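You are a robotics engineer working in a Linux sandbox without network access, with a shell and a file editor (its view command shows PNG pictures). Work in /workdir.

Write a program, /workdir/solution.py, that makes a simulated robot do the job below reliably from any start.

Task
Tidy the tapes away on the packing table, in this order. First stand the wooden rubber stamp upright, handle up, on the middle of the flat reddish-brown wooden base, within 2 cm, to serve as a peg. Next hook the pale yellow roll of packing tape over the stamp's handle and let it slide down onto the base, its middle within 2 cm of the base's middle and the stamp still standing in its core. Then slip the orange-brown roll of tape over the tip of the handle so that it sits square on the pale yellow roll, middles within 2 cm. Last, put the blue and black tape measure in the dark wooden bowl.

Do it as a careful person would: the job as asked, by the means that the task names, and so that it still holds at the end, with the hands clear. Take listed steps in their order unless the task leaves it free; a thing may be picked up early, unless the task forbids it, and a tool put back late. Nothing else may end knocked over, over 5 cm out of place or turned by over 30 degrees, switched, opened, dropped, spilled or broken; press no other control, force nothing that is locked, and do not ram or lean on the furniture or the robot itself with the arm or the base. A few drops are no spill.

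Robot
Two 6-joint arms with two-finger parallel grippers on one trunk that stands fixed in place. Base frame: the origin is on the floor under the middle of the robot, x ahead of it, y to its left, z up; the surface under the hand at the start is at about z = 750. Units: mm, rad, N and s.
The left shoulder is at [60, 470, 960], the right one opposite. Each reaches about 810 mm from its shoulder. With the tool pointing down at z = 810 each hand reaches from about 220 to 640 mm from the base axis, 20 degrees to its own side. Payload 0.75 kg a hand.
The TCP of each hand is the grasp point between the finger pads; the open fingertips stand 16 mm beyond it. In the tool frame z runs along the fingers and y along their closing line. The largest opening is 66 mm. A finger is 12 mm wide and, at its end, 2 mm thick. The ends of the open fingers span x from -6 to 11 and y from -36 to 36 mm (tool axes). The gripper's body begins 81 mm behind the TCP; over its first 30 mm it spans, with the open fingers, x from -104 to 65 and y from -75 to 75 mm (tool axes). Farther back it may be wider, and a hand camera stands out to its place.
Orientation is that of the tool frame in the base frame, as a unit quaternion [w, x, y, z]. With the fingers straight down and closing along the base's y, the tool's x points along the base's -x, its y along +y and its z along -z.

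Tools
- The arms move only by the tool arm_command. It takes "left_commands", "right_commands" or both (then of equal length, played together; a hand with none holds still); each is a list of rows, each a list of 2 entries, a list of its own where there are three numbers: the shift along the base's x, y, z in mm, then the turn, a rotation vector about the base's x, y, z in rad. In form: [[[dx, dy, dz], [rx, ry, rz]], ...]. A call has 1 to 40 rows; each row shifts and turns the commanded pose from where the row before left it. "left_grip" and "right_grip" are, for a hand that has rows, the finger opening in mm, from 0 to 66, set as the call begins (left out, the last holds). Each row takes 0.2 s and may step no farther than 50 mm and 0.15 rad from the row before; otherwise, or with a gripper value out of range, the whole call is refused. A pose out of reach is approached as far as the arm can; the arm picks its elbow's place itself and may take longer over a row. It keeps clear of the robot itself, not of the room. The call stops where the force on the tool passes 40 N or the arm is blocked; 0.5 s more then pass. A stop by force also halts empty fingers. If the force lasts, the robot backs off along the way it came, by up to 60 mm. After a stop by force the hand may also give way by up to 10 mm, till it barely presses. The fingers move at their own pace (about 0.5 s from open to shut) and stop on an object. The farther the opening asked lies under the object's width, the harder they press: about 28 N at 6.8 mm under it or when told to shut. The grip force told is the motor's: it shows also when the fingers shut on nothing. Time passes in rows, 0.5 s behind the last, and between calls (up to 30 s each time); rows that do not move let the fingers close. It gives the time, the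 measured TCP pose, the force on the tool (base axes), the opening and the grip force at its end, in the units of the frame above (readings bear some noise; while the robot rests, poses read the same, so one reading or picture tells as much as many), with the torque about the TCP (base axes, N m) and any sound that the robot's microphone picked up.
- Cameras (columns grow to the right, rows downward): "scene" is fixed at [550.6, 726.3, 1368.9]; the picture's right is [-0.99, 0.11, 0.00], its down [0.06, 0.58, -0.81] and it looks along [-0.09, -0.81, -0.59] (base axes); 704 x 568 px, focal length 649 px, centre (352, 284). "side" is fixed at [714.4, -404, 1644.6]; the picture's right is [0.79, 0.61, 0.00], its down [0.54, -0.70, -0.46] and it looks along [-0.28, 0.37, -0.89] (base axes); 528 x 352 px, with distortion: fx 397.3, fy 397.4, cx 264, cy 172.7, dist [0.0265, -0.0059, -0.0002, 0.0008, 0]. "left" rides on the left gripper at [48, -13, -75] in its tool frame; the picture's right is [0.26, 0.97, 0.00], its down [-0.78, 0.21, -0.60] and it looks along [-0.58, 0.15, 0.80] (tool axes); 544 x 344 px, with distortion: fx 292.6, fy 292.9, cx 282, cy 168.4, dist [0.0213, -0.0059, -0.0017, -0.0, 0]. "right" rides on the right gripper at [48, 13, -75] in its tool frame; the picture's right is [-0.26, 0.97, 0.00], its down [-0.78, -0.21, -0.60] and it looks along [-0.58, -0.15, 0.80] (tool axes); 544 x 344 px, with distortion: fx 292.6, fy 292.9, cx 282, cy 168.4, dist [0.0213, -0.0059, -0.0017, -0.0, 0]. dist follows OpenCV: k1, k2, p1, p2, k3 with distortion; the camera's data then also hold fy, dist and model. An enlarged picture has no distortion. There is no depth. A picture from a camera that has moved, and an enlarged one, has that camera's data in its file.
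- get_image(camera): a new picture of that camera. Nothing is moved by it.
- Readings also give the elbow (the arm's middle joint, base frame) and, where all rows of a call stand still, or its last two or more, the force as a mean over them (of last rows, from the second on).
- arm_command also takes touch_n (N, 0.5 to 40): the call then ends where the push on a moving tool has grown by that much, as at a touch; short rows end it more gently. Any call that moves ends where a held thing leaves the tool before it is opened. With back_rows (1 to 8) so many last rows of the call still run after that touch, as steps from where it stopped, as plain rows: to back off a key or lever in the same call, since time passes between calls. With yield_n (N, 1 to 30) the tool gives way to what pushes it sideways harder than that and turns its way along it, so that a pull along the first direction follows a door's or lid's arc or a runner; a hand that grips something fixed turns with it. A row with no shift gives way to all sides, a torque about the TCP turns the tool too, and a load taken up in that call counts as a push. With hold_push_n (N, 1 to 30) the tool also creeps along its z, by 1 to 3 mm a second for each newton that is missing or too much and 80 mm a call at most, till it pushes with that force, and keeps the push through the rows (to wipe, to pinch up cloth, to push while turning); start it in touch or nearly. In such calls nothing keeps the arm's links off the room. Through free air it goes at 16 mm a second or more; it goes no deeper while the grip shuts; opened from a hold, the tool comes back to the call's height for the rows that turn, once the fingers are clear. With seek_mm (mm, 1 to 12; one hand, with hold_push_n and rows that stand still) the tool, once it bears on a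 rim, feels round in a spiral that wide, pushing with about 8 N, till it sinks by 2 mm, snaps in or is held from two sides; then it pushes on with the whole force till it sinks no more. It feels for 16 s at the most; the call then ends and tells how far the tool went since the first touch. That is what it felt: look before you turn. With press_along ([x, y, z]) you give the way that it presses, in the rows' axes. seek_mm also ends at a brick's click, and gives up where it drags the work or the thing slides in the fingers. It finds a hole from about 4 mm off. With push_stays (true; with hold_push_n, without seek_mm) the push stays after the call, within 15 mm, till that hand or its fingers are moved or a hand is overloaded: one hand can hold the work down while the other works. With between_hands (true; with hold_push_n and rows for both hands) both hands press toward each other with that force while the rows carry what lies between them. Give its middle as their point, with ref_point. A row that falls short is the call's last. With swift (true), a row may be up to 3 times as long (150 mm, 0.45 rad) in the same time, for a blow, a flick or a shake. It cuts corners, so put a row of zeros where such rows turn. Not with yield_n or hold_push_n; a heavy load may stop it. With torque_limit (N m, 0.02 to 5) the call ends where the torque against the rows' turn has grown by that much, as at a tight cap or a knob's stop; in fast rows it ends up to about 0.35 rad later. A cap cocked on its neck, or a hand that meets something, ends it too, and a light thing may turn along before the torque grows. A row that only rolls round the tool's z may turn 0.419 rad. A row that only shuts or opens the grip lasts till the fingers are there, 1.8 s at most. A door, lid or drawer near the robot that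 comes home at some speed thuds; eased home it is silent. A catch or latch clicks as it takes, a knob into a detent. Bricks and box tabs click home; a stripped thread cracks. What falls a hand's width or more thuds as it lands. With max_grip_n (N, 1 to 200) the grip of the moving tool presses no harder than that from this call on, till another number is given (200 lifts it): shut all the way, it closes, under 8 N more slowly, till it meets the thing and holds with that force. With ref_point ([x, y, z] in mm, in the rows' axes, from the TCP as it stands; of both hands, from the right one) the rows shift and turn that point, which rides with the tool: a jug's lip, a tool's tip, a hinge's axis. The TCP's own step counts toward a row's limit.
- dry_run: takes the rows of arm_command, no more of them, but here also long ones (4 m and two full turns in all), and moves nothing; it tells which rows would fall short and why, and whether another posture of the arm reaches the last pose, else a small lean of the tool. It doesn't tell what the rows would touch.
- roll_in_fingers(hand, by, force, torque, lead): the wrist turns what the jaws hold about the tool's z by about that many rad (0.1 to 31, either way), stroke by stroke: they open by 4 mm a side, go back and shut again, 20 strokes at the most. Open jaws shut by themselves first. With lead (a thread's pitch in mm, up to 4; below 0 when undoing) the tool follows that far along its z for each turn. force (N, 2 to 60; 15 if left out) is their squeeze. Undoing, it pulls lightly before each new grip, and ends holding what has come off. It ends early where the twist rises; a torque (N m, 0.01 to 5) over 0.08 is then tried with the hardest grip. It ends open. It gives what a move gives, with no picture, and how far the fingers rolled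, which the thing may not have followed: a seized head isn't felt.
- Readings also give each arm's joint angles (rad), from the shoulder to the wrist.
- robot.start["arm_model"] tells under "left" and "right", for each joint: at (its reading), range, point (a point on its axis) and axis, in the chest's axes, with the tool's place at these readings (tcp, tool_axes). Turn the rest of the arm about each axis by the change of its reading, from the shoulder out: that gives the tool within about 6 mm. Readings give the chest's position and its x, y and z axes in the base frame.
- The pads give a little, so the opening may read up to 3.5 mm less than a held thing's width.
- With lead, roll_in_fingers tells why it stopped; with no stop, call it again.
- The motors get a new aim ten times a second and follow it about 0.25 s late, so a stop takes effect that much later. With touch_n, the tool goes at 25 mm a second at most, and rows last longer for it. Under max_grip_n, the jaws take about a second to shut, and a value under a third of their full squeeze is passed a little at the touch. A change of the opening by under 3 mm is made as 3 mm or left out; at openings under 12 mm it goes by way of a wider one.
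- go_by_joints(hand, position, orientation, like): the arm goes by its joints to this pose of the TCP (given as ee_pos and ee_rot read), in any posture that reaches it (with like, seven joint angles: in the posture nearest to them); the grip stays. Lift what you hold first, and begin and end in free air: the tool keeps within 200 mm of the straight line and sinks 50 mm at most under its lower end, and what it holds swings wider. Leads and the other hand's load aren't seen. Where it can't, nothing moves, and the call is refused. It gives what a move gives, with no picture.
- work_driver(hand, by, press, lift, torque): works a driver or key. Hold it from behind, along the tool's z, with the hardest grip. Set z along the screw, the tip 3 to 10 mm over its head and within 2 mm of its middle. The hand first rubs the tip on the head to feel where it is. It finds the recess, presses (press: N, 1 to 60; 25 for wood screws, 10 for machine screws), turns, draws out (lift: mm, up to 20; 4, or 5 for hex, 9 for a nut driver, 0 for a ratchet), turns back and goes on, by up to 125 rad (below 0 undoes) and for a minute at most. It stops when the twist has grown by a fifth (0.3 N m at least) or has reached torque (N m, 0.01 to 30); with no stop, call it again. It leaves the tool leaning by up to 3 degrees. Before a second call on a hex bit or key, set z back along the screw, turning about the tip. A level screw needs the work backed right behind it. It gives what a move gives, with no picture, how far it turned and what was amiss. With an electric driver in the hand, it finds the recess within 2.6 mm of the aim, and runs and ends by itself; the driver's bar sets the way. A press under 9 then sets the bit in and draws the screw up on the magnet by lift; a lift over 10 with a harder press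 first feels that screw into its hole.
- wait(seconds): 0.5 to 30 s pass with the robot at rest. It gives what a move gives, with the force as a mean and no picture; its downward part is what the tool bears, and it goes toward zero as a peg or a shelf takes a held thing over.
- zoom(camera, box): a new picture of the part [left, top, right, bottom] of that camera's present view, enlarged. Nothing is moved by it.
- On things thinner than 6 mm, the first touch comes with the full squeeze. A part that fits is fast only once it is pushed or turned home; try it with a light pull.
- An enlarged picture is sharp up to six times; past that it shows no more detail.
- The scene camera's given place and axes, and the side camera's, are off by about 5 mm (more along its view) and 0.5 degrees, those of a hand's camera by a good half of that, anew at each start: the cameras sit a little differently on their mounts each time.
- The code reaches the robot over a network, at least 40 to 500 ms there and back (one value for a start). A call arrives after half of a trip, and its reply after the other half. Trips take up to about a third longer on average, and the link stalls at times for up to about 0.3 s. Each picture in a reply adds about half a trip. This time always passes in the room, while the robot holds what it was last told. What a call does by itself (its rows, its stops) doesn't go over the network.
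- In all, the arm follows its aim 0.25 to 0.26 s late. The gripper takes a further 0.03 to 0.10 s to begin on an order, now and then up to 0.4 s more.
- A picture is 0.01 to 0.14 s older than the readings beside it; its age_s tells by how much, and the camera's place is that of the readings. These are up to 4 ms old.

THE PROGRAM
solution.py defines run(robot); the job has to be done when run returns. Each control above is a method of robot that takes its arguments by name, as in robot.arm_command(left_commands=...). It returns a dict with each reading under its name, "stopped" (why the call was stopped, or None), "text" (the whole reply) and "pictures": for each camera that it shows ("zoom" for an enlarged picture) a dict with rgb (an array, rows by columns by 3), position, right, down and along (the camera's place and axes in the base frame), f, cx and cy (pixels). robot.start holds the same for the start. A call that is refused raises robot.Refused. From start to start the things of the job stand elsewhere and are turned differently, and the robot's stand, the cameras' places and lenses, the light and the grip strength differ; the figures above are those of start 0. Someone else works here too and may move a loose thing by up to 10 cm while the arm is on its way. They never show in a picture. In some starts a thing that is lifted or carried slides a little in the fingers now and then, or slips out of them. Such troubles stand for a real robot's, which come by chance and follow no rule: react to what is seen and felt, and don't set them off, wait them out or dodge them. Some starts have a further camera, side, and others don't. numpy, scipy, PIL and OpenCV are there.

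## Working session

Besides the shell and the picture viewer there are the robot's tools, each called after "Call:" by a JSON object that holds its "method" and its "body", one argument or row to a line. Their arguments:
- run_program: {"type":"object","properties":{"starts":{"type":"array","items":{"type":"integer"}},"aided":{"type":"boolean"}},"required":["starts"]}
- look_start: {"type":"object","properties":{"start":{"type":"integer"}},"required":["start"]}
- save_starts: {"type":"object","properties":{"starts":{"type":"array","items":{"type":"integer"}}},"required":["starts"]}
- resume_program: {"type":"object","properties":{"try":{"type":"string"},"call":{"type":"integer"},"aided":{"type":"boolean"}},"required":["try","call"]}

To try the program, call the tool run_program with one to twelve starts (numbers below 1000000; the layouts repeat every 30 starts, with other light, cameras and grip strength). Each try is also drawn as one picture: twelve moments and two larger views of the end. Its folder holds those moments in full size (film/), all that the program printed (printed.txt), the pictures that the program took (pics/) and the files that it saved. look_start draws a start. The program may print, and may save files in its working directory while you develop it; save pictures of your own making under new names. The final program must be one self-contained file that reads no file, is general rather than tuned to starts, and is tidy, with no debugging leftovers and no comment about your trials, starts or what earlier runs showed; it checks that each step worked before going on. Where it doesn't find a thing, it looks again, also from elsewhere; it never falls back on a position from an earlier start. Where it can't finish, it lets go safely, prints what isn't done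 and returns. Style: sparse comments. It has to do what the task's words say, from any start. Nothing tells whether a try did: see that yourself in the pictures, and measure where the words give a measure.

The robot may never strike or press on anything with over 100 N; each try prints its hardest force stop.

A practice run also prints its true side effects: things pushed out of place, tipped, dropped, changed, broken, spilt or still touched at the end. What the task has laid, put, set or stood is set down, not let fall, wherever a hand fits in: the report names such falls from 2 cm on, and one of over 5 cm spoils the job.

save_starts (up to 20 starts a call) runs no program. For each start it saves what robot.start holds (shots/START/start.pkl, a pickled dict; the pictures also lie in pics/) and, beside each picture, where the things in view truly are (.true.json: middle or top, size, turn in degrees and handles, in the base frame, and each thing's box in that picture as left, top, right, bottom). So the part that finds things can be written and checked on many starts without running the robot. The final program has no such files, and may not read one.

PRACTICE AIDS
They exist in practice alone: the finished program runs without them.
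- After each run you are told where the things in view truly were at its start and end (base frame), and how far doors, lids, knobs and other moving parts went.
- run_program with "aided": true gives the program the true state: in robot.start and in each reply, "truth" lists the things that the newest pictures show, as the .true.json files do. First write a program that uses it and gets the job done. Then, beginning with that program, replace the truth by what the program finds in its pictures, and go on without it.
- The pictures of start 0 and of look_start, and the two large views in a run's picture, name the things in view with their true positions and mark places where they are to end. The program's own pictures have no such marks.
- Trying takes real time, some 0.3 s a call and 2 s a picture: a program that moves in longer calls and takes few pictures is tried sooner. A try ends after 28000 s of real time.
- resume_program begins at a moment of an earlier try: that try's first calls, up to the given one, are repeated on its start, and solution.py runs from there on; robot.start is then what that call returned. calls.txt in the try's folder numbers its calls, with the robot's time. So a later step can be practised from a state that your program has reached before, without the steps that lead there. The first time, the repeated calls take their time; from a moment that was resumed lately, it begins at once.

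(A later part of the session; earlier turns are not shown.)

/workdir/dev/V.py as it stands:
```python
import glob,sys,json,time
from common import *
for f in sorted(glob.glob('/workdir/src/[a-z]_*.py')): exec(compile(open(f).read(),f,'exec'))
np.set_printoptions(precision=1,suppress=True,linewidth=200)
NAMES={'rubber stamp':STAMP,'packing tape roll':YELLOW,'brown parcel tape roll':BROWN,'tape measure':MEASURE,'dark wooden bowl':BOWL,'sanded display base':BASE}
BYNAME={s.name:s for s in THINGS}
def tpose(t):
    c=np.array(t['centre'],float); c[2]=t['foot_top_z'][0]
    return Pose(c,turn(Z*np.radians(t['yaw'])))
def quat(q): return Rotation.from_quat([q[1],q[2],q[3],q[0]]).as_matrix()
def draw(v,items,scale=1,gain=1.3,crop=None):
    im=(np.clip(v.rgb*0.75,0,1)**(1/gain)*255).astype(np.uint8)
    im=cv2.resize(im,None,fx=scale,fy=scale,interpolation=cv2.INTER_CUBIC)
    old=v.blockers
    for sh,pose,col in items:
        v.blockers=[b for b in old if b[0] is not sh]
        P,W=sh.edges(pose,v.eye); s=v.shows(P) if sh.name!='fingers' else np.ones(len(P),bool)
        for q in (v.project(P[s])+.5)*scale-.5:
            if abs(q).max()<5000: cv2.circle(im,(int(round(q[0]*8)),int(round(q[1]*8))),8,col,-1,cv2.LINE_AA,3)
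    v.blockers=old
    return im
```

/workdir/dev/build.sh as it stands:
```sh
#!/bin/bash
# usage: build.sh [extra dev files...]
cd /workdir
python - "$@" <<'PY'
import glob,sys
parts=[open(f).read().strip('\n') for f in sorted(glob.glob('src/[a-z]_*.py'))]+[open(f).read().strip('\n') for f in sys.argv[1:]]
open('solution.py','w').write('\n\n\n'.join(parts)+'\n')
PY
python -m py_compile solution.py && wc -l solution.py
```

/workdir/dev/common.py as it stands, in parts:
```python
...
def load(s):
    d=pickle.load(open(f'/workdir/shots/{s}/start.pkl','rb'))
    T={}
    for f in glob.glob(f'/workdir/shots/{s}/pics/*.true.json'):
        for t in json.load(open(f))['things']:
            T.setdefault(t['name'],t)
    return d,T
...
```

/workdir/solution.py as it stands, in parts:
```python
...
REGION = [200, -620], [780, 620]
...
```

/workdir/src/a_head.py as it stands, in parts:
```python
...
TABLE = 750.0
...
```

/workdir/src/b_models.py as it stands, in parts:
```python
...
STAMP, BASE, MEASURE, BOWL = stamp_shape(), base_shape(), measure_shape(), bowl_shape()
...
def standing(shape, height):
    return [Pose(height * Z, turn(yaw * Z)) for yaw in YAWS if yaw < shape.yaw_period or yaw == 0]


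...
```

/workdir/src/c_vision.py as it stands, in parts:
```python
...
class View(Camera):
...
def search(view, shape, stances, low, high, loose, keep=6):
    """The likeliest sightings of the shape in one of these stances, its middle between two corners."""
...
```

```bash
cd /workdir; cat src/f_scene.py src/g_job.py
```

```text
# ---------------------------------------------------------------- keeping track of the things

# What each thing is to rest on, and how far above that one's foot.
SEATS = {STAMP: (BASE, 20), YELLOW: (STAMP, 0), BROWN: (YELLOW, 48), MEASURE: (BOWL, 13)}
REGION = np.array([[200, -620], [780, 620]])
LIKELY, SURE = 0.48, 0.62


def stood(shape, pose, height, eye):
    """The fitted pose made upright and moved along the sight line till its foot is at this height."""
    middle = pose(shape.middle)
    ray = middle - eye
    pose = pose.turned(swing(pose.up, Z), middle)
    return pose.shifted(ray * (height - pose.p[2]) / ray[2])


class Scene(dict):
    """The poses of the things whose place is known. `slack` tells how far off each may be;
    those that are not `askew` stand upright at a known height and so serve as a spirit level."""

    def __init__(self, robot):
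        super().__init__()
        self.robot, self.slack, self.askew = robot, {}, set()

    def put(self, shape, pose, slack, askew=False):
        self[shape], self.slack[shape] = pose, slack
        self.askew = self.askew | {shape} if askew else self.askew - {shape}

    def others(self, but=None):
        return [(shape, pose) for shape, pose in self.items() if shape is not but]

    def hunt(self, view, shape, region, depth, tilt, least=LIKELY):
        """Search the region for the thing, standing or else fallen, and note where it is."""
        support, height = SEATS.get(shape, (None, 0))
        places = [(TABLE, *region)]
        if support in self:
            seat = self[support].p
            places.append((seat[2] + height, seat - 40, seat + 40))
        options = [(0, None, None)]
        for height, low, high in places:
            for seen in search(view, shape, standing(shape, height), low, high, [50, 50, depth, tilt, tilt, 0.3]):
                if upright(seen.pose, 0.05 + 2 * tilt) and abs(seen.pose.p[2] - height) < 3 * depth:
                    pose = stood(shape, seen.pose, height, view.eye)
                    options.append((-seen.score - 0.05 * (height > TABLE), pose, False))
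        if shape in TUMBLES and cheapest(options)[0] > -SURE:
            for height in TABLE, TABLE + 20:
                stances = standing(shape, height) + tumbled(shape, height)
                for seen in search(view, shape, stances, *region, [50, 50, 4 + depth, 0.15, 0.15, 0.3], keep=16):
                    if -8 < shape.extent(seen.pose)[0] - TABLE < 75:
                        options.append((0.08 - seen.score, seen.pose, True))
        score, pose, askew = cheapest(options)
        if -score > least:
            self.put(shape, pose, 12 if askew else 6, askew)
        return -score > least

    def survey(self, shapes, pictures=None):
        """Look for these things with the fixed cameras; tell which of them were not seen."""
        missing = list(shapes)
        for name in [name for name in ('scene', 'side') if name in self.robot.start['pictures']]:
            if missing:
                view = View((pictures or self.robot.get_image(camera=name)['pictures'])[name])
                for shape in list(missing):
                    view.blockers = [(other, pose, 1.0) for other, pose in self.others(shape)]
                    if self.hunt(view, shape, REGION, 1, 0.005):
                        missing.remove(shape)
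        return missing

    def unconfirmed(self):
        """The things that the scene camera should see, but does not, where they are thought to be."""
        view, missing = View(self.robot.get_image(camera='scene')['pictures']['scene']), []
        for shape, pose in self.items():
            view.blockers = [(other, at, 1.0) for other, at in self.others(shape)]
            if shape is not STAMP and view.share(shape, pose) > 0.25:
                middle = pose(shape.middle)
                options = search(view, shape, [pose], middle - 12, middle + 12, [6, 6, 2, 0.03, 0.03, 0.1], 4)
                if max([seen.match for seen in options], default=0) < LIKELY:
                    missing.append(shape)
        return missing

    def look(self, arm, *wanted):
        """Take a picture with the hand and correct by it the hand's pose, its load's and the things' near by."""
        arm.adopt(self.robot.get_image(camera=arm.side)['pictures'][arm.side])
        if arm.load:
            arm.inspect_load(self.others())
        near = {shape: self.recognise(arm, shape) for shape, pose in self.items()
                if shape in wanted or apart(pose.p, arm.hand.p) < 220 and self.share(arm, shape) > 0.3}
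        sure = {shape: seen for shape, seen in near.items() if seen.match > SURE}
        self.reconcile(arm, sure)
        found = {shape: self.recognise(arm, shape) for shape in sure}
        for shape in (shape for shape in wanted if shape not in sure):
            match = near[shape].match if shape in near else 0
            centre, span = (self[shape].p, 140) if shape in self else (arm.hand.p, 300)
            region = np.clip([centre[:2] - span, centre[:2] + span], *REGION)
            depth, tilt = 2 * np.sqrt(np.diag(arm.doubt)[2:4])
            view = arm.aimed(arm.hand, self.others(shape))
            if self.hunt(view, shape, region, 1 + depth, tilt, max(match, LIKELY)) or match > LIKELY:
                found[shape] = self.recognise(arm, shape)
            elif shape in self and self.share(arm, shape) > 0.25:
                del self[shape]
        self.reconcile(arm, found)
        return found

    def share(self, arm, shape):
        return arm.aimed(arm.hand, self.others(shape)).share(shape, self[shape])

    def doubt(self, shape, slack, askew):
        if askew:
            return np.diag(np.square([slack + 2] * 3 + [0.1 + slack / 100] * 3))
        yaw = 0.03 if shape is BASE and slack < 20 else 0.3
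        return np.diag(np.square([slack, slack, 1, shape.tilt_doubt, shape.tilt_doubt, yaw]))

    def lever(self, arm, shape):
        """How a shift and a turn of the hand carry over to the thing as it is seen."""
        lever = np.eye(6)
        lever[:3, 3:] = np.cross(self[shape](shape.middle) - arm.hand.p, np.eye(3))
        return lever

    def recognise(self, arm, shape):
        """The best sighting of the thing about where the hand's camera should see it."""
        view, pose, lever = arm.aimed(arm.hand, self.others(shape)), self[shape], self.lever(arm, shape)
        own = self.doubt(shape, self.slack[shape], shape in self.askew)
        spread = np.sqrt(np.diag(lever @ arm.doubt @ lever.T + own))
        loose = np.r_[30, 30, 2 * spread[2:5], 0.2]
        middle, span = pose(shape.middle), 8 + 3 * spread[:2].max()
        options = [fit(view, shape, pose, loose)] + search(view, shape, [pose], middle - span, middle + span, loose, 4)
        best = max(options, key=lambda seen: seen.match).pose
        ray = best(shape.middle) - view.eye
        options += [fit(view, shape, best.shifted(k * spread[2] * ray / ray[2]), loose) for k in (-1.2, 0, 1.2)]
        return max(options, key=lambda seen: seen.match - apart(seen.pose.p, pose.p) / span / 20)

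    def reconcile(self, arm, found):
        """Share out what the sightings differ by between the hand's pose and the things' own."""
        knowledge, pull, terms = np.linalg.inv(arm.doubt), np.zeros(6), {}
        for shape, seen in found.items():
            differs, lever = twist(self[shape], seen.pose, shape.middle), self.lever(arm, shape)
            noise = seen.doubt + np.diag(np.square([0.7] * 3 + [0.006] * 3))
            askew = shape in self.askew
            for slack, askew in (self.slack[shape], askew), (100, askew), (100, True):
                own = self.doubt(shape, slack, askew)
                if differs @ np.linalg.solve(own + noise + lever @ arm.doubt @ lever.T, differs) < 25:
                    break
            weight = np.linalg.inv(own + noise)
            knowledge, pull = knowledge + lever.T @ weight @ lever, pull + lever.T @ weight @ differs
            terms[shape] = differs, lever, own @ weight, askew
        error = np.linalg.solve(knowledge, pull)
        arm.correct(-error, np.linalg.inv(knowledge))
        for shape, (differs, lever, gain, askew) in terms.items():
            change = gain @ (differs - lever @ error) * (1 if askew else [1, 1, 0, 0, 0, 1])
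            pose = self[shape].turned(turn(change[3:]), self[shape](shape.middle)).shifted(change[:3])
            self.put(shape, pose, 1.5, askew)

# ---------------------------------------------------------------- the job

STEPS = {STAMP: 'stand the stamp on the base', YELLOW: 'hook the yellow roll over the stamp',
         BROWN: 'set the brown roll on the yellow one', MEASURE: 'put the tape measure in the bowl'}
SEAT_ROOM = lathe([(r, z) for r in (15, 35, 52) for z in (10, 35)], 24)


class Stuck(Exception):
    pass


def pile_under(shape):
    return [SEATS[shape][0]] + pile_under(SEATS[shape][0]) if shape in SEATS else []


class Job:
    def __init__(self, robot):
        self.robot, self.scene = robot, Scene(robot)
        self.arms = [Arm(robot, side) for side in ('left', 'right')]
        self.arm, self.setbacks, self.checked = None, 0, False
        self.searches, self.last_views = {}, {}
        self.scene.survey(THINGS, robot.start['pictures'])
        self.bare_spots = [pose.p for shape, pose in self.scene.items() if shape in SEATS]

    # -- what is to be done

    def seat(self, shape):
        support, height = SEATS[shape]
        return self.scene[support].p + height * Z

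    def done(self, shape):
        if any(thing not in self.scene for thing in [shape] + pile_under(shape)):
            return False
        pose, seat = self.scene[shape], self.seat(shape)
        if shape is MEASURE:
            return apart(pose(shape.middle), seat) < 30 and pose(shape.middle)[2] < seat[2] + 50
        if shape is YELLOW and apart(pose.p, self.scene[BASE].p) > 17:
            return False
        return upright(pose, 0.1) and abs(pose.p[2] - seat[2]) < 8 and apart(pose.p, seat) < 14

    def errand(self):
        """The thing to move next, and whether it may go to its seat or has to make way."""
        for i, shape in enumerate(SEATS):
            if not self.done(shape):
                crowd = [other for other in list(SEATS)[i:] if other in self.scene
                         and other.distance(self.scene[other], SEAT_ROOM + self.seat(shape)).min() < 2]
                if set(crowd) <= {shape}:
                    return shape, True
                return max(crowd, key=lambda other: other.extent(self.scene[other])[1]), False
        return None, False

    def seats(self, shape):
        return [(0, Pose(self.seat(shape), turn(yaw * Z))) for yaw in YAWS]

    def stopovers(self, shape, pose):
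        """Free places on the table for the thing, each with the cost of taking it on from there."""
        things = self.scene.others(shape)
        spots = [(np.hypot(x, y) / 40, spot + [x, y, 0]) for spot in self.bare_spots
                 for x in (-40, 0, 40) for y in (-80, -40, 0, 40, 80) if spot[0] + x > 290]
        spots = sorted(((cost + crowding(SEAT_ROOM + spot + 5 * Z, things, 45) + apart(spot, pose.p) / 150, spot)
                        for cost, spot in spots), key=lambda option: option[0])
        towards = cheapest([(cost + apart(spot, self.seat(shape)) / 40, spot) for cost, spot in spots])[1]
        turns = [turn(yaw * Z) for yaw in YAWS[::2]]
        if not upright(pose, 1.0):
            turns += [R @ pose.R for R in turns]
        options = []
        for spot in spots[0][1], towards:
            for stop in (resting(shape, R, flat(spot) + TABLE * Z) for R in turns):
                onward = best_grasp(self.arms, shape, stop, self.seats(shape), things)[0]
                options.append((onward / 2, stop))
        return options

    # -- moving about

    def travel(self, arm, goal, margin=110):
        self.arm, start = arm, arm.hand
        unknown = len(self.scene) + bool(arm.load) < len(THINGS)
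        height = headroom(arm, [start] + arm.between(start, goal), self.scene.others(), margin, 28 + 60 * unknown)
        if start.p[2] < height - 8:
            arm.move(start.shifted((height - start.p[2]) * Z))
        over = goal.shifted(max(height - goal.p[2], 0) * Z)
        arm.move(over)
        arm.settle(over, within=6, tries=1)
        if over.p[2] > goal.p[2] + 3:
            arm.move(goal)

    def park(self, arm):
        if np.linalg.norm(arm.hand.p - arm.home.p) > 50:
            self.travel(arm, arm.home)

    def take_turn(self, arm):
        for other in self.arms:
            if other is not arm:
                self.park(other)

    def view(self, arm, hand, above, shapes):
        self.travel(arm, viewpoint(arm, hand, shapes, self.scene, above))

    def confirm(self, arm, shapes, within):
        """Look at the things, and go on only if they are seen where they were."""
        before = {shape: self.scene[shape] for shape in shapes}
        wanted = [shape for shape in shapes if self.scene.share(arm, shape) > 0.18]
        found = self.scene.look(arm, *wanted)
        for shape, pose in before.items():
            if shape not in self.scene or np.linalg.norm(twist(pose, self.scene[shape], shape.middle)[:3]) > within:
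                raise Trouble(f'the {shape.name} is not where it was')
        if wanted and not set(shapes) & set(found) and self.setbacks < 2:
            raise Trouble(f'the {shapes[0].name} could not be made out')

    def searching(self, shape):
        """Ever more thorough ways to look for a thing; each yields whether it has shown it."""
        if self.arm:
            yield shape in self.scene.look(self.arm, shape)
        yield not self.scene.survey([shape])
        for arm in self.arms:
            self.park(arm)
        yield not self.scene.survey([shape])
        for arm in sorted(self.arms, key=lambda arm: arm is not self.arm):
            self.take_turn(arm)
            side = np.sign(arm.shoulder[1])
            for x, y in (260, 380), (260, 200), (260, 20), (400, 60), (420, 240), (420, 420):
                spot = np.array([x, side * y, 1010])
                self.travel(arm, Pose(spot, tool(bearing(spot - arm.shoulder) / 2)))
                yield shape in self.scene.look(arm, shape)

    # -- handling

    def pick(self, shape, seats):
        """Take the thing so that it can go to one of the seats; False if no grasp will do."""
        scene = self.scene
        _, arm, grasp = best_grasp(self.arms, shape, scene[shape], seats, scene.others(shape))
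        if not grasp:
            return False
        self.take_turn(arm)
        arm.grip(OPEN)
        hand = scene[shape] @ grasp.hand
        self.view(arm, hand, 85, [shape])
        self.confirm(arm, [shape], 35)
        self.searches.pop(shape, None)
        pose = scene[shape]
        grasp = best_grasp([arm], shape, pose, seats, scene.others(shape), hand)[2]
        if not grasp:
            raise Trouble(f'the {shape.name} lies otherwise than it seemed')
        hand = pose @ grasp.hand
        back = pose.up if shape in ROLLS else unit(Z - hand.R[:, 1] * hand.R[2, 1])
        back = back * (np.max((pose(shape.corners) - hand.p) @ back) + 30)
        arm.grip(grasp.opening)
        self.travel(arm, hand.shifted(back), margin=15)
        self.confirm(arm, [shape], 12)
        hand = hand.shifted(twist(pose, scene[shape], shape.middle)[:3])
        arm.settle(hand.shifted(back), within=5)
        if arm.lower(hand, pace=15) > 9:
            raise Trouble(f'the fingers came down on something at the {shape.name}')
        arm.settle(hand, within=3, tries=1)
        arm.grip(0)
        if abs(arm.width - grasp.width) > 6:
            raise Trouble(f'the fingers did not close on the {shape.name}')
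        hold = arm.hand.inv() @ scene.pop(shape)
        # Closing draws the thing between the pads, and turns a roll square to them.
        drawn = (grasp.hand.inv()(shape.middle) - hold(shape.middle)) * (X + Y if shape in ROLLS else Y)
        arm.load, arm.hold, self.setbacks = shape, hold.shifted(drawn), 0
        arm.move(arm.hand.shifted(30 * Z), pace=15)
        scene.look(arm)
        return True

    def hook(self, arm, seat):
        """Bring the roll down tilted. Its low side passes the stamp's block with room to spare and
        then closes in on it, which leaves the high side the whole play of the core."""
        def goal(along, ahead, height, tip):
            foot = self.scene[STAMP].p + ahead * along + height * Z
            return Pose(foot, seat.R).turned(turn(tip * np.cross(Z, along)), foot + 31 * along) @ arm.hold.inv()

        finger = unit(flat((seat @ arm.hold.inv()).p - seat.p))
        ends = [way * unit(flat(self.scene[STAMP].R[:, 0])) for way in (1, -1)]
        along = min(ends, key=lambda end: arm.strain(goal(end, 0, 8, 0.25)) + 8 * max(-end @ finger, 0) ** 2)
        if arm.lower(goal(along, 4, 32, 0.25), pace=15) > 9:
            raise Trouble('the yellow roll came down on the handle')
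        self.confirm(arm, [STAMP], 10)
        arm.settle(goal(along, 4, 28, 0.25), within=3)
        arm.lower(goal(along, 4, 8, 0.25), pace=8)
        arm.settle(goal(along, 4, 8, 0.25), within=3, tries=1)
        arm.move(goal(along, -2, 8, 0.25), goal(along, -4, 6, 0), pace=8)
        return Pose(self.scene[STAMP].p - 2 * along, seat.R)

    def place(self, arm, seats, pile=()):
        """Set the load down on one of the seats, which rest on the pile; False if none can be reached."""
        shape, scene = arm.load, self.scene
        seat = best_seat(arm, arm.hold, arm.width, seats, scene.others())[1]
        if not seat:
            return False
        anchors = [scene[thing].p for thing in pile[:1]]

        def goal(height):
            moved = sum(scene[thing].p - was for thing, was in zip(pile, anchors))
            return seat.shifted(moved + height * Z) @ arm.hold.inv()

        if pile:
            self.view(arm, goal(0), 40, pile[:1])
            self.confirm(arm, pile, 30)
        over = headroom(arm, [goal(0)], scene.others(), 15, 18) - goal(0).p[2]
        self.travel(arm, goal(over), margin=15 if pile else 110)
        if pile:
            self.confirm(arm, pile, 12)
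        else:
            scene.look(arm)
        arm.settle(goal(over), within=4)
        if shape is YELLOW and pile:
            seat, anchors = self.hook(arm, seat), []
        else:
            if arm.lower(goal(10), pace=12) > 9:
                raise Trouble(f'the {shape.name} came down on something')
            scene.look(arm)
            arm.settle(goal(10), within=3, tries=1)
        for depth in 6, 11, 16:
            if arm.lower(goal(-depth), pace=8) > 4:
                break
        short = arm.hand.p[2] - goal(0).p[2]
        if short > (15 if shape is MEASURE else 9):
            raise Trouble(f'the {shape.name} did not go all the way down')
        hand = arm.hand
        scene.put(shape, Pose(flat((hand @ arm.hold).p) + seat.p * Z, seat.R), 3, shape is MEASURE or not upright(seat))
        arm.load = None
        arm.grip(arm.width + 9)
        arm.move(arm.hand.shifted(55 * Z), pace=12)
        self.last_views[shape] = arm, hand
        self.inspect(shape)
        return True

    def inspect(self, shape):
        arm, hand = self.last_views[shape]
        shapes = [thing for thing in [shape] + pile_under(shape)
                  if thing in self.scene and apart(self.scene[thing].p, hand.p) < 100]
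        self.take_turn(arm)
        arm.grip(OPEN)
        self.view(arm, hand, 70, shapes)
        self.scene.look(arm, *[thing for thing in shapes if self.scene.share(arm, thing) > 0.25])

    def recover(self):
        arm = self.arm
        if arm.load and arm.width < SHUT:
            arm.load = None
        if not arm.load and arm.width < 50:
            arm.grip(arm.width + 12)
        low = headroom(arm, [arm.hand], self.scene.others(), 30, 40) - arm.hand.p[2]
        if low > 5:
            arm.move(arm.hand.shifted(low * Z), pace=15)

    # -- the whole

    def step(self):
        """Make one move toward the end; True once there is none left to make."""
        held = self.arm and self.arm.load
        for shape in THINGS:
            if shape not in self.scene and shape is not held:
                if not any(self.searches.setdefault(shape, self.searching(shape))):
                    raise Stuck(f'the {shape.name} is nowhere to be seen')
        shape, clear = self.errand()
        if not shape:
            return self.finish()
        self.checked, stops = False, None
        if not held and not (clear and self.pick(shape, self.seats(shape))):
            stops = self.stopovers(shape, self.scene[shape])
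            if not self.pick(shape, stops):
                del self.scene[shape]
                raise Trouble(f'the {shape.name} cannot be grasped as it seems to lie')
        arm = self.arm
        if clear and arm.load is shape and self.setbacks < 4 and self.place(arm, self.seats(shape), pile_under(shape)):
            return False
        if not self.place(arm, stops or self.stopovers(arm.load, arm.hand @ arm.hold)):
            raise Stuck(f'there is no place for the {arm.load.name}')
        return False

    def finish(self):
        """With the hands clear, let a fixed camera check all; where it doubts, look closely once more."""
        for arm in self.arms:
            self.park(arm)
        if self.checked:
            return True
        self.checked = True
        doubtful = {MEASURE if shape in (MEASURE, BOWL) else BROWN for shape in self.scene.unconfirmed()}
        for shape in doubtful & set(self.last_views):
            self.inspect(shape)
        return not doubtful

    def work(self):
        troubled = False
        for _ in range(40):
            try:
                if troubled and self.arm:
                    self.recover()
                troubled = False
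                if self.step():
                    return
            except (Trouble, self.robot.Refused) as trouble:
                print(f'Trying again: {trouble}.')
                troubled, self.setbacks = True, self.setbacks + 1
        raise Stuck('too much has gone wrong')


def run(robot):
    job = Job(robot)
    try:
        job.work()
    except Stuck as reason:
        print(f'Giving up: {reason}.')
    left = [step for shape, step in STEPS.items() if not job.done(shape)]
    print('Not done: ' + '; '.join(left) + '.' if left else 'All done.')
```

```bash
cd /workdir; cat dev/x_debug.py; cat dev/lg.sh; cat dev/t2.py; ls dev runs; dev/build.sh dev/x_debug.py
```

```text
import pickle as _pk, traceback as _tb, time as _time
_NAMES={'rubber stamp':'stamp','packing tape roll':'yellow roll','brown parcel tape roll':'brown roll','tape measure':'tape measure','dark wooden bowl':'bowl','sanded display base':'base'}
_SPY=None
class _Spy:
    def __init__(s,robot):
        s._r=robot; s.start=robot.start; s.Refused=robot.Refused; s.n=0; s.out=open('log.txt','w'); s.truth={}; s.pics=[]; s.last=robot.start; s.pic=None; s.held=None; s.notes=[]
        s._truth(robot.start)
    def say(s,*a): print('%03d'%s.n,*a,file=s.out,flush=True)
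    def _truth(s,r):
        for t in r.get('truth') or []:
            if t['name'] in _NAMES and 'centre' in t:
                n=_NAMES[t['name']]; old=s.truth.get(n); s.truth[n]=t
                if old and (np.linalg.norm(np.array(old['centre'])-t['centre'])>1.5 or abs(old['tilt']-t['tilt'])>1): s.say('TRUE',n[:5],[int(c) for c in t['centre']],'yaw',int(t['yaw']),'tilt',t['tilt'],'foot',int(t['foot_top_z'][0]))
    def __getattr__(s,name):
        f=getattr(s._r,name)
        def g(**k):
            r=f(**k); s.n+=1
            if 't' in r: s.last=r
            if name=='arm_command':
                side='left' if 'left_commands' in k else 'right'; rows=np.array(k[side+'_commands'])
                s.say('mv',side[0],len(rows),rows[:,0].sum(0).round(0).astype(int),'->',np.array(r[side+'_ee_pos']),'F',np.round(r[side+'_force']).astype(int),'w',r[side+'_grip_width'],r['stopped'] or '',*[l for l in r['text'].split('\n') if 'sound' in l or 'heard' in l or 'short' in l])
            if r.get('pictures'): s.pic=list(r['pictures'].values())[0]
            s._truth(r)
            return r
        return g
def _wrap(cls,name,after=None,before=None,quiet=False):
    f=getattr(cls,name)
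    def g(self,*a,**k):
        spy=_SPY; r=None
        if not quiet: spy.say(name.upper(),*[getattr(x,'name',getattr(x,'side','')) for x in a if hasattr(x,'name') or hasattr(x,'side')])
        pre=before(self,*a) if before else None
        try:
            r=f(self,*a,**k); return r
        except (Trouble,Stuck) as e:
            if not hasattr(e,'told'): spy.say('TROUBLE',e); e.told=1
            raise
        finally:
            if after: after(self,spy,r,pre,*a)
    setattr(cls,name,g)
def _tup(p): return (p.p.copy(),p.R.copy())
def _state(sc,arm=None,*wanted):
    d=dict(world={s.name:_tup(p) for s,p in sc.items()},slack={s.name:v for s,v in sc.slack.items()},askew=[s.name for s in sc.askew])
    if isinstance(arm,Arm): d.update(side=arm.side,reading=_tup(arm.reading),offset=arm.offset.copy(),tilt=arm.tilt.copy(),doubt=arm.doubt.copy(),mount=_tup(arm.mount),mount_score=arm.mount_score,width=arm.width,load=arm.load and arm.load.name,hold=arm.load and _tup(arm.hold),wanted=[s.name for s in wanted])
    return d
def _after_look(sc,spy,found,pre,arm,*a):
    found=found or {}
    txt=' '.join('%s%s %.2f/%.2f/%.2f'%(s.name[:5],'~' if s in sc.askew else '',g.outline,g.colour,g.in_view) for s,g in found.items())
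    miss=' '.join('NO-'+s.name[:5] for s in a if s not in found)
    spy.say('#%d'%len(spy.pics),txt,miss,'| dtilt',np.degrees(arm.tilt-pre['tilt']),'doff',arm.offset-pre['offset'])
    if arm.load:
        P=arm.hand@arm.hold; h=spy.held
        txt='load %s d %s tilt %.1f %.2f/%.2f/%.2f'%(arm.hold(arm.load.middle),arm.hold(arm.load.middle)-Pose(*pre['hold'])(arm.load.middle),np.degrees(angle(P.up,Z)),h.outline,h.colour,h.in_view)
        sup=SEATS[arm.load][0]
        if set(pile_under(arm.load))&set(found) and sup in sc and sup.name in spy.truth and arm.load.name in spy.truth:
            est=P(arm.load.middle)-sc[sup](sup.middle); tru=np.array(spy.truth[arm.load.name]['centre'])-spy.truth[sup.name]['centre']
            txt+=' REL dist %.0f err %s true tilt %d'%(apart(est,0*Z),(est-tru)@turn(bearing(arm.hand.R[:,1])*Z),spy.truth[arm.load.name]['tilt'])
        spy.say(txt)
    spy.pics.append(dict(n=spy.n,pic=spy.pic,pre=pre,side=arm.side,cam=_tup(arm.hand@arm.mount),hand=_tup(arm.hand),width=arm.width,world={s.name:_tup(p) for s,p in sc.items()},found=[s.name for s in found],load=(arm.load.name,_tup(arm.hand@arm.hold)) if arm.load else None,truth=dict(spy.truth)))
def _world(sc): return ['%s%s %s'%(s.name[:5],'~%.0f'%np.degrees(angle(p.up,Z)) if s in sc.askew else '',p(s.middle).round(0).astype(int)) for s,p in sc.items()]
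def _after_survey(sc,spy,r,pre,*a):
    spy.say('#%d world'%len(spy.pics),*_world(sc),'missing',[s.name for s in r or []])
    pic=a[1]['scene'] if len(a)>1 else spy.pic
    spy.pics.append(dict(n=spy.n,pic=pic,pre=pre,side=None,cam=_tup(Camera(pic).pose),hand=_tup(Pose()),width=None,world={s.name:_tup(p) for s,p in sc.items()},found=[s.name for s in a[0] if s not in (r or [])],load=None,truth=dict(spy.truth)))
def _after_load(arm,spy,r,*a): spy.held=r
_wrap(Scene,'look',_after_look,_state,True); _wrap(Scene,'survey',_after_survey,_state,True); _wrap(Arm,'inspect_load',_after_load,None,True)
_wrap(Scene,'hunt',lambda sc,spy,r,pre,view,s,*a: spy.n and spy.say('hunt',s.name[:5],r,*[w for w in _world(sc) if w.startswith(s.name[:5])]),None,True)
_wrap(Job,'inspect',lambda job,spy,*a: spy.say('world',*_world(job.scene)))
for _n in ('pick','place','hook','recover','finish','stopovers'): _wrap(Job,_n)
_wrap(Job,'step',quiet=True)
_run=run
def run(robot):
    global _SPY
    np.set_printoptions(precision=1,suppress=True,linewidth=200)
    _SPY=spy=_Spy(robot); t0=_time.process_time()
    try: _run(spy)
    except Exception: spy.say(_tb.format_exc()); print('CRASH',_tb.format_exc().strip().split('\n')[-1][-150:])
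    spy.say('cpu %.0f'%(_time.process_time()-t0))
    _pk.dump(spy.pics,open('log.pkl','wb'))
#!/bin/bash
# lg.sh run start from to [-v pattern]
awk -v a=${3:-0} -v b=${4:-9999} '$1+0>=a && $1+0<=b' /workdir/runs/$1_start$2/log.txt | sed -e 's/  */ /g' -e 's/\[ /[/g' | cut -c1-190
from V import *
import time,json
class R: pass
worst=0
for s in range(int(sys.argv[1]),int(sys.argv[2])):
    st=pickle.load(open('/workdir/shots/%d/start.pkl'%s,'rb')); r=R(); r.start=st
    t0=time.time(); sc=Scene(r); miss=sc.survey(THINGS,st['pictures'])
    T=json.load(open(glob.glob('/workdir/shots/%d/pics/*scene.true.json'%s)[0])); T=T if isinstance(T,list) else T.get('things',T)
    T={NAMES[t['name']]:t for t in T if t['name'] in NAMES and 'centre' in t}
    e={k.name:apart(sc[k](k.middle),np.array(T[k]['centre'])) for k in sc if k in T}
    if miss or sc.askew or max(e.values())>22: print(s,[m.name for m in miss],[m.name for m in sc.askew],e)
    worst=max(worst,time.time()-t0)
print('worst time',worst)
dev:
V.py
__pycache__
a.png
b.png
build.sh
calib.py
calib2.py
common.py
lg.sh
lib0.py
m0.png
m1.png
m2.png
m3.png
mstat.py
replay.py
sets.pkl
show.py
t1.py
t10.py
t11.py
t12.pkl
t12.py
t13.py
t14.py
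t15.py
t2.pkl
t2.py
t3.py
t4.py
t5.py
t6.py
t7.py
t8.py
t9.py
x_debug.py
x_motion.py
x_motion2.py

runs:
003_start0
004_start12
005_start11
006_start28
006_start35
006_start4
007_start17
007_start2
007_start24
007_start30
008_start17
008_start2
009_start17
009_start2
010_start17
010_start2
010_start28
011_start0
011_start17
012_start0
012_start1
012_start17
012_start2
012_start3
012_start4
013_start0
014_start0
014_start17
014_start2
014_start3
1384 solution.py
```

```bash
cd /workdir/dev; export OMP_NUM_THREADS=1; (python t2.py 0 20 > /tmp/a.txt 2>&1 &  python t2.py 20 40 > /tmp/b.txt 2>&1; wait); cat /tmp/a.txt /tmp/b.txt
```

```text
8 [] [] {'base': np.float64(420.13932113218317), 'stamp': np.float64(24.293502039330757), 'yellow roll': np.float64(16.992635403175445), 'brown roll': np.float64(8.881478625636738), 'tape measure': np.float64(7.39835261562335)}
9 [] [] {'base': np.float64(740.1819497323039), 'bowl': np.float64(21.380337230324912), 'stamp': np.float64(14.956072998976707), 'yellow roll': np.float64(15.517256116958311), 'brown roll': np.float64(19.411378112502323), 'tape measure': np.float64(22.63611951840157)}
12 [] [] {'base': np.float64(18.812139993981393), 'bowl': np.float64(17.172107781612482), 'stamp': np.float64(22.283884305564378), 'yellow roll': np.float64(19.127587857333697), 'brown roll': np.float64(18.63209983027254), 'tape measure': np.float64(16.262123963750277)}
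worst time 30.100694179534912
29 [] [] {'base': np.float64(414.9835211680398), 'bowl': np.float64(9.661002172823117), 'stamp': np.float64(17.42670905100728), 'yellow roll': np.float64(15.879729948803254), 'brown roll': np.float64(14.222835262018787), 'tape measure': np.float64(14.351167703623185)}
32 [] [] {'base': np.float64(14.909946455474962), 'bowl': np.float64(19.58626718221563), 'stamp': np.float64(9.405059077138446), 'yellow roll': np.float64(10.6042953545845), 'brown roll': np.float64(20.915411870156912), 'tape measure': np.float64(24.55379787703193)}
35 [] ['tape measure'] {'base': np.float64(0.6663458298898538), 'bowl': np.float64(2.0430457874195813), 'stamp': np.float64(0.8453764996840777), 'yellow roll': np.float64(0.5704211114739268), 'brown roll': np.float64(0.49263850086595007), 'tape measure': np.float64(2.988616367542816)}
worst time 31.173241138458252
```

Call:
{"method": "run_program", "body": {
  "starts": [17,1,4,5,6,7],
  "aided": true
}}

```text
start 17: the program ran to its end; ended at 231 s after 120 calls; force stops 0; side effects: none; picture: runs/015_start17/film.png
truly, at the start (base frame, mm): rubber stamp middle [462.0, -245.0, 789.0], turned 90.0 degrees; sanded display base middle [422.0, 3.0, 760.0], turned -103.0 degrees; packing tape roll middle [347.0, -176.0, 774.0], turned -103.0 degrees; brown parcel tape roll middle [433.0, 134.0, 774.0], turned 103.0 degrees; tape measure middle [419.0, 372.0, 783.0], turned -14.0 degrees; wood bowl top [554.0, 316.0, 757.0], turned 10.0 degrees; dark wooden bowl middle [554.0, 316.0, 778.0], turned 10.0 degrees; dark red pen middle [577.0, 63.0, 757.0], turned 78.0 degrees
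truly, at the end (base frame, mm): rubber stamp middle [422.0, 1.0, 809.0], turned 166.0 degrees; sanded display base middle [422.0, 3.0, 760.0], turned -103.0 degrees; packing tape roll middle [422.0, 1.0, 794.0], turned 160.0 degrees; brown parcel tape roll middle [423.0, -5.0, 842.0], turned 150.0 degrees; tape measure middle [553.0, 315.0, 801.0], turned -149.0 degrees; wood bowl top [553.0, 316.0, 757.0], turned 9.0 degrees; dark wooden bowl middle [553.0, 316.0, 778.0], turned 9.0 degrees
All done.

start 1: the program ran to its end; ended at 274 s after 120 calls; force stops 0; side effects: none; picture: runs/015_start1/film.png
truly, at the start (base frame, mm): rubber stamp middle [418.0, -377.0, 789.0], turned 90.0 degrees; sanded display base middle [407.0, -30.0, 760.0], turned -19.0 degrees; packing tape roll middle [374.0, -263.0, 774.0], turned 107.0 degrees; brown parcel tape roll middle [336.0, 137.0, 774.0], turned -85.0 degrees; tape measure middle [403.0, 398.0, 783.0], turned -152.0 degrees; wood bowl top [580.0, 150.0, 757.0], turned -99.0 degrees; dark wooden bowl middle [580.0, 150.0, 778.0], turned -99.0 degrees; dark red pen middle [577.0, 13.0, 757.0], turned 78.0 degrees
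truly, at the end (base frame, mm): rubber stamp middle [409.0, -25.0, 809.0], turned -165.0 degrees; sanded display base middle [407.0, -30.0, 760.0], turned -19.0 degrees; packing tape roll middle [411.0, -25.0, 794.0], turned 55.0 degrees; brown parcel tape roll middle [410.0, -23.0, 842.0], turned 40.0 degrees; tape measure middle [583.0, 152.0, 801.0], turned -73.0 degrees; wood bowl top [583.0, 152.0, 757.0], turned -98.0 degrees; carving wrapped in paper middle [624.0, -414.0, 766.0], turned 174.0 degrees
All done.

start 4: the program ran to its end; ended at 305 s after 139 calls; force stops 1, the hardest at 40 N; side effects: none; picture: runs/015_start4/film.png
truly, at the start (base frame, mm): rubber stamp middle [364.0, -389.0, 789.0], turned 90.0 degrees; sanded display base middle [429.0, -21.0, 760.0], turned -75.0 degrees; packing tape roll middle [329.0, -177.0, 774.0], turned -89.0 degrees; brown parcel tape roll middle [359.0, 129.0, 774.0], turned -135.0 degrees; tape measure middle [467.0, 369.0, 783.0], turned -172.0 degrees; wood bowl top [555.0, 258.0, 757.0], turned -72.0 degrees; dark red pen middle [577.0, 13.0, 757.0], turned 78.0 degrees; dark wooden bowl middle [555.0, 258.0, 778.0], turned -72.0 degrees; white wrapping sheet middle [697.0, -169.0, 751.0], its own corners [[767.0, -409.0, 751.0], [886.0, -6.0, 751.0], [627.0, 71.0, 752.0], [508.0, -332.0, 750.0]], 100% lying open; white wrapping sheet middle [706.0, -178.0, 751.0], its own corners [[786.0, -414.0, 751.0], [888.0, -7.0, 751.0], [626.0, 58.0, 751.0], [524.0, -349.0, 750.0]], 100% lying open
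truly, at the end (base frame, mm): rubber stamp middle [433.0, -18.0, 809.0], turned -149.0 degrees; sanded display base middle [429.0, -21.0, 760.0], turned -75.0 degrees; packing tape roll middle [433.0, -16.0, 794.0], turned 162.0 degrees; brown parcel tape roll middle [435.0, -17.0, 842.0], turned -92.0 degrees; tape measure middle [556.0, 258.0, 801.0], turned -75.0 degrees; wood bowl top [556.0, 258.0, 757.0], turned -72.0 degrees; carving wrapped in paper middle [624.0, -414.0, 766.0], turned 174.0 degrees; dark wooden bowl middle [556.0, 258.0, 778.0], turned -72.0 degrees
Trying again: the left arm stopped in row 7 (left hand): the held thing left the tool; the commanded pose is now the measured one.
Trying again: the left arm stopped in row 22 (left hand): the force on the tool passed its limit at 40 N (the readings are from after the stop); the commanded pose is now the measured one.
All done.

start 5: the program ran to its end; ended at 225 s after 116 calls; force stops 0; side effects: none; picture: runs/015_start5/film.png
truly, at the start (base frame, mm): rubber stamp middle [425.0, -349.0, 789.0], turned 90.0 degrees; sanded display base middle [473.0, -58.0, 760.0], turned -81.0 degrees; packing tape roll middle [369.0, -189.0, 774.0], turned -101.0 degrees; brown parcel tape roll middle [421.0, 81.0, 774.0], turned -5.0 degrees; tape measure middle [340.0, 365.0, 783.0], turned -71.0 degrees; wood bowl top [520.0, 305.0, 757.0], turned -15.0 degrees; dark wooden bowl middle [520.0, 305.0, 778.0], turned -15.0 degrees; dark red pen middle [627.0, 13.0, 757.0], turned 78.0 degrees
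truly, at the end (base frame, mm): rubber stamp middle [478.0, -57.0, 809.0], turned 46.0 degrees; sanded display base middle [473.0, -58.0, 760.0], turned -81.0 degrees; packing tape roll middle [481.0, -55.0, 794.0], turned 178.0 degrees; brown parcel tape roll middle [481.0, -56.0, 842.0], turned 32.0 degrees; tape measure middle [522.0, 305.0, 801.0], turned -133.0 degrees; wood bowl top [521.0, 305.0, 757.0], turned -15.0 degrees; dark wooden bowl middle [521.0, 305.0, 778.0], turned -15.0 degrees
All done.

start 6: the program ran to its end; ended at 232 s after 119 calls; force stops 0; side effects: none; picture: runs/015_start6/film.png
truly, at the start (base frame, mm): rubber stamp middle [520.0, -360.0, 789.0], turned 90.0 degrees; sanded display base middle [394.0, -91.0, 760.0], turned 146.0 degrees; packing tape roll middle [470.0, -230.0, 774.0], turned 90.0 degrees; brown parcel tape roll middle [348.0, 159.0, 774.0], turned 23.0 degrees; tape measure middle [596.0, 283.0, 783.0], turned 47.0 degrees; wood bowl top [610.0, 99.0, 757.0], turned -11.0 degrees; dark wooden bowl middle [610.0, 99.0, 778.0], turned -11.0 degrees; dark red pen middle [627.0, -37.0, 757.0], turned 78.0 degrees
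truly, at the end (base frame, mm): rubber stamp middle [395.0, -88.0, 809.0], turned 121.0 degrees; sanded display base middle [394.0, -91.0, 760.0], turned 146.0 degrees; packing tape roll middle [394.0, -85.0, 794.0], turned 97.0 degrees; brown parcel tape roll middle [394.0, -88.0, 842.0], turned 140.0 degrees; tape measure middle [612.0, 98.0, 801.0], turned -58.0 degrees; wood bowl top [612.0, 98.0, 757.0], turned -11.0 degrees
All done.

start 7: the program ran to its end; ended at 224 s after 119 calls; force stops 0; side effects: none; picture: runs/015_start7/film.png
truly, at the start (base frame, mm): rubber stamp middle [453.0, -176.0, 789.0], turned 90.0 degrees; sanded display base middle [473.0, 24.0, 760.0], turned -179.0 degrees; packing tape roll middle [361.0, -232.0, 774.0], turned 102.0 degrees; brown parcel tape roll middle [335.0, 65.0, 774.0], turned -39.0 degrees; tape measure middle [343.0, 232.0, 783.0], turned 33.0 degrees; wood bowl top [591.0, 185.0, 757.0], turned -93.0 degrees; dark wooden bowl middle [591.0, 185.0, 778.0], turned -93.0 degrees; dark red pen middle [627.0, 13.0, 757.0], turned 78.0 degrees
truly, at the end (base frame, mm): rubber stamp middle [472.0, 26.0, 809.0], turned -14.0 degrees; sanded display base middle [473.0, 24.0, 760.0], turned -179.0 degrees; packing tape roll middle [472.0, 26.0, 794.0], turned -17.0 degrees; brown parcel tape roll middle [472.0, 25.0, 842.0], turned -99.0 degrees; tape measure middle [594.0, 183.0, 801.0], turned 179.0 degrees; wood bowl top [593.0, 183.0, 757.0], turned -92.0 degrees
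All done.
```

```bash
cd /workdir/dev; cat V.py; cat > t16.py <<'E'
from V import *
import time,json
class R: pass
for s in map(int,sys.argv[1:]):
    st=pickle.load(open('/workdir/shots/%d/start.pkl'%s,'rb'))
    T=json.load(open(glob.glob('/workdir/shots/%d/pics/*scene.true.json'%s)[0])); T=T if isinstance(T,list) else T.get('things',T)
    T={NAMES[t['name']]:t for t in T if t['name'] in NAMES and 'centre' in t}
    view=View(st['pictures']['scene'])
    for shape in (BASE,MEASURE):
        t0=time.time()
        r=search(view,shape,standing(shape,TABLE),*REGION,[50,50,1,.005,.005,.3])
        print(s,shape.name,T[shape].get('centre'),'%.1fs'%(time.time()-t0))
        for g in r: print('   ',g.pose.p.round(),'%.2f %.2f %.2f  %.2f'%(g.outline,g.colour,g.in_view,g.score))
E
OMP_NUM_THREADS=1 python t16.py 8 9 29 35; grep -v ' mv ' ../runs/015_start4/log.txt | cut -c1-170 | sed -n '30,90p'
```

```text
import glob,sys,json,time
from common import *
for f in sorted(glob.glob('/workdir/src/[a-z]_*.py')): exec(compile(open(f).read(),f,'exec'))
np.set_printoptions(precision=1,suppress=True,linewidth=200)
NAMES={'rubber stamp':STAMP,'packing tape roll':YELLOW,'brown parcel tape roll':BROWN,'tape measure':MEASURE,'dark wooden bowl':BOWL,'sanded display base':BASE}
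BYNAME={s.name:s for s in THINGS}
def tpose(t):
    c=np.array(t['centre'],float); c[2]=t['foot_top_z'][0]
    return Pose(c,turn(Z*np.radians(t['yaw'])))
def quat(q): return Rotation.from_quat([q[1],q[2],q[3],q[0]]).as_matrix()
def draw(v,items,scale=1,gain=1.3,crop=None):
    im=(np.clip(v.rgb*0.75,0,1)**(1/gain)*255).astype(np.uint8)
    im=cv2.resize(im,None,fx=scale,fy=scale,interpolation=cv2.INTER_CUBIC)
    old=v.blockers
    for sh,pose,col in items:
        v.blockers=[b for b in old if b[0] is not sh]
        P,W=sh.edges(pose,v.eye); s=v.shows(P) if sh.name!='fingers' else np.ones(len(P),bool)
        for q in (v.project(P[s])+.5)*scale-.5:
            if abs(q).max()<5000: cv2.circle(im,(int(round(q[0]*8)),int(round(q[1]*8))),8,col,-1,cv2.LINE_AA,3)
    v.blockers=old
    return im
8 base [366.0, -1.0, 760.0] 0.9s
    [639. 318. 750.] 0.67 0.62 0.77  0.53
    [357. 207. 750.] 0.38 0.44 1.00  0.25
    [358. 202. 750.] 0.36 0.45 1.00  0.24
    [621. 334. 750.] 0.58 0.63 0.93  0.46
    [349. 208. 750.] 0.34 0.45 1.00  0.23
    [357. 204. 750.] 0.32 0.44 1.00  0.21
8 tape measure [501.0, 419.0, 783.0] 2.7s
    [499. 426. 750.] 0.68 0.88 1.00  0.64
    [499. 426. 750.] 0.61 0.77 1.00  0.53
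    [510. 428. 750.] 0.49 0.81 1.00  0.44
    [508. 428. 750.] 0.49 0.77 1.00  0.43
    [353. 210. 750.] 0.42 0.30 1.00  0.23
    [350. 201. 750.] 0.43 0.32 1.00  0.24
9 base [422.0, -95.0, 760.0] 1.1s
    [500. 576. 750.] 0.57 0.58 1.00  0.44
    [692. 594. 750.] 0.69 0.63 0.60  0.55
    [588. 594. 750.] 0.59 0.47 1.00  0.40
    [690. 626. 750.] 0.69 0.63 0.54  0.49
    [329.  33. 750.] 0.44 0.43 1.00  0.29
    [508. 172. 750.] 0.46 0.61 1.00  0.36
9 tape measure [303.0, 215.0, 783.0] 2.5s
    [323. 204. 750.] 0.78 0.94 1.00  0.76
    [322. 204. 750.] 0.74 0.83 1.00  0.67
    [317. 198. 750.] 0.57 0.86 1.00  0.53
    [317. 198. 750.] 0.56 0.85 1.00  0.52
    [334. 197. 750.] 0.54 0.76 1.00  0.47
    [344. 182. 750.] 0.48 0.69 1.00  0.40
29 base [412.0, -12.0, 760.0] 0.9s
    [643. 335. 750.] 0.74 0.66 0.71  0.60
    [662. 319. 750.] 0.77 0.66 0.60  0.62
    [541. -10. 750.] 0.35 0.61 1.00  0.27
    [635. 449. 750.] 0.69 0.64 0.43  0.40
    [322. 235. 750.] 0.40 0.45 1.00  0.27
    [634. 457. 750.] 0.71 0.64 0.42  0.40
29 tape measure [341.0, 400.0, 783.0] 2.7s
    [354. 407. 750.] 0.90 0.98 1.00  0.89
    [354. 407. 750.] 0.90 0.98 1.00  0.89
    [353. 406. 750.] 0.79 0.85 1.00  0.73
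    [353. 406. 750.] 0.79 0.85 1.00  0.73
    [326. 226. 750.] 0.46 0.37 1.00  0.28
    [326. 225. 750.] 0.46 0.37 1.00  0.28
35 base [473.0, -58.0, 760.0] 0.9s
    [473. -57. 750.] 0.89 0.98 1.00  0.88
    [473. -58. 750.] 0.89 0.98 1.00  0.89
    [460. -59. 750.] 0.67 0.83 1.00  0.61
    [460. -59. 750.] 0.67 0.83 1.00  0.61
    [471. -45. 750.] 0.45 0.83 1.00  0.41
    [490. -55. 750.] 0.50 0.89 1.00  0.47
35 tape measure [340.0, 365.0, 783.0] 2.7s
    [339. 365. 750.] 0.69 0.81 1.00  0.62
    [338. 371. 750.] 0.58 0.72 1.00  0.49
    [335. 384. 750.] 0.50 0.65 1.00  0.40
    [333. 382. 750.] 0.48 0.76 1.00  0.42
    [ 240. -537.  750.] 0.43 0.47 1.00  0.30
    [ 240. -553.  750.] 0.45 0.46 1.00  0.30
041 #10   | dtilt [0. 0. 0.] doff [0. 0. 0.]
041 load [ 5.4 43.6 18.4] d [-0.6 -0.3  0.3] tilt 0.4 0.83/0.56/0.24
041 PLACE right
042 TRUE yello [330, -174, 901] yaw -89 tilt 0 foot 877
043 TRUE yello [366, -83, 895] yaw 166 tilt 4 foot 867
044 #11 stamp 0.80/0.92/0.57  | dtilt [-0.9  0.2 -0.2] doff [ 0.3 -1.  -1.9]
044 load [ 4.5 43.7 19.1] d [-0.9  0.1  0.7] tilt 3.8 0.86/0.86/0.23 REL dist 93 err [-1.7 -0.1 -1.1] true tilt 4
045 TRUE yello [431, -15, 906] yaw 167 tilt 1 foot 881
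046 TRUE yello [434, -18, 864] yaw 163 tilt 1 foot 840
047 #12 stamp 0.92/0.63/0.21  | dtilt [-0.1  0.  -0.2] doff [-2.2  0.3  3.4]
047 load [ 4.  43.5 19.9] d [-0.5 -0.1  0.8] tilt 1.2 0.93/0.80/0.20 REL dist 1 err [-1.1  1.3  2.2] true tilt 1
047 HOOK right
048 TRUE yello [425, -26, 828] yaw 161 tilt 14 foot 788
049 #13 stamp 0.77/0.50/0.48  | dtilt [-0.3 -0.1 -0.3] doff [ 2.5 -0.1 -2.8]
049 load [ 4.8 43.4 19.5] d [ 0.8 -0.1 -0.4] tilt 13.5 0.92/0.60/0.18 REL dist 11 err [-0.9  0.5  0.4] true tilt 14
050 TRUE yello [424, -24, 828] yaw 160 tilt 14 foot 788
051 TRUE yello [423, -25, 809] yaw 160 tilt 15 foot 769
052 TRUE yello [432, -15, 799] yaw 162 tilt 1 foot 775
053 TRUE yello [433, -15, 794] yaw 162 tilt 0 foot 770
056 INSPECT yellow roll
061 #14 base 0.88/0.54/0.41 stamp 0.72/0.77/0.68 yello 0.81/0.91/0.70  | dtilt [0.6 0.5 0.2] doff [ 0.9 -0.9 -0. ]
061 world base [420 -19 760] bowl [548 259 778] brown [351 131 774] tape  [458 371 784] stamp [422 -16 809] yello [424 -13 794]
061 PICK brown roll
066 #15 bowl 0.77/0.75/0.35 brown 0.75/0.86/1.00  | dtilt [ 2.2 -0.2 -0.1] doff [-8.4  2.  -0.8]
070 #16 brown 0.90/0.92/0.34 yello 0.77/0.89/0.42  | dtilt [-0.7 -0.3 -0.1] doff [-0.9 -1.7 -3. ]
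072 TRUE brown [361, 129, 774] yaw -135 tilt 0 foot 750
073 TRUE brown [360, 130, 797] yaw -135 tilt 1 foot 772
074 #17   | dtilt [0. 0. 0.] doff [0. 0. 0.]
074 load [  6.4 -43.3  18.7] d [-0.9  0.6  1.7] tilt 1.0 0.84/0.62/0.24
074 PLACE left
075 TRUE brown [409, 103, 774] yaw -150 tilt 0 foot 750
075 TROUBLE the left arm stopped in row 7 (left hand): the held thing left the tool; the commanded pose is now the measured one
075 RECOVER
077 hunt brown True brown [401 105 774]
077 #18 base 0.74/0.50/0.40 yello 0.80/0.83/0.38 brown 0.92/0.98/0.43  | dtilt [ 0.5 -0.1  0.4] doff [-0.1  0.3  0. ]
077 PICK brown roll
081 #19 bowl 0.70/0.72/0.35 brown 0.81/0.94/1.00  | dtilt [-0.   0.2 -0.4] doff [2.  0.6 1. ]
085 #20 yello 0.67/0.86/0.39 brown 0.90/0.78/0.35  | dtilt [-0.8 -0.2  0. ] doff [-0.7 -0.7 -1.6]
087 TRUE brown [409, 101, 774] yaw -148 tilt 0 foot 750
088 TRUE brown [409, 102, 799] yaw -148 tilt 0 foot 774
089 #21   | dtilt [0. 0. 0.] doff [0. 0. 0.]
089 load [  7.3 -43.4  16.6] d [0.  0.5 1.9] tilt 0.5 0.88/0.82/0.22
089 PLACE left
090 TRUE brown [412, 99, 902] yaw -145 tilt 3 foot 875
091 TRUE brown [340, -102, 902] yaw -90 tilt 3 foot 874
092 #22 stamp 0.73/0.79/0.79 yello 0.78/0.94/0.72  | dtilt [ 0.6 -0.3 -0.1] doff [-2.1 -2.   2.3]
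092 load [  6.1 -43.5  17.3] d [-1.3 -0.1  0.8] tilt 3.5 0.93/0.45/0.22 REL dist 127 err [ 0.6  0.9 -1.8] true tilt 4
093 TRUE brown [435, -20, 904] yaw -90 tilt 0 foot 880
094 TRUE brown [433, -15, 890] yaw -91 tilt 0 foot 866
095 #23   | dtilt [0. 0. 0.] doff [0. 0. 0.]
095 load [  5.8 -43.4  17.6] d [-0.3  0.   0.3] tilt 0.5 0.83/0.68/0.22
096 TRUE brown [433, -13, 856] yaw -91 tilt 0 foot 832
097 #24   | dtilt [0. 0. 0.] doff [0. 0. 0.]
097 load [  6.  -43.5  17.3] d [ 0.2 -0.  -0.2] tilt 0.3 0.86/0.67/0.22
098 TRUE brown [432, -15, 851] yaw -92 tilt 0 foot 827
099 TRUE brown [435, -17, 842] yaw -92 tilt 0 foot 818
102 INSPECT brown roll
105 hunt base False base [420 -19 760]
105 #25 brown 0.80/0.88/0.88 base 0.76/0.40/0.32  | dtilt [-0.1 -0.1 -0.2] doff [-0.2  0.9  2.2]
105 world base [420 -19 760] bowl [548 258 778] tape  [458 371 784] stamp [422 -15 809] yello [424 -13 794] brown [426 -15 842]
105 PICK tape measure
```

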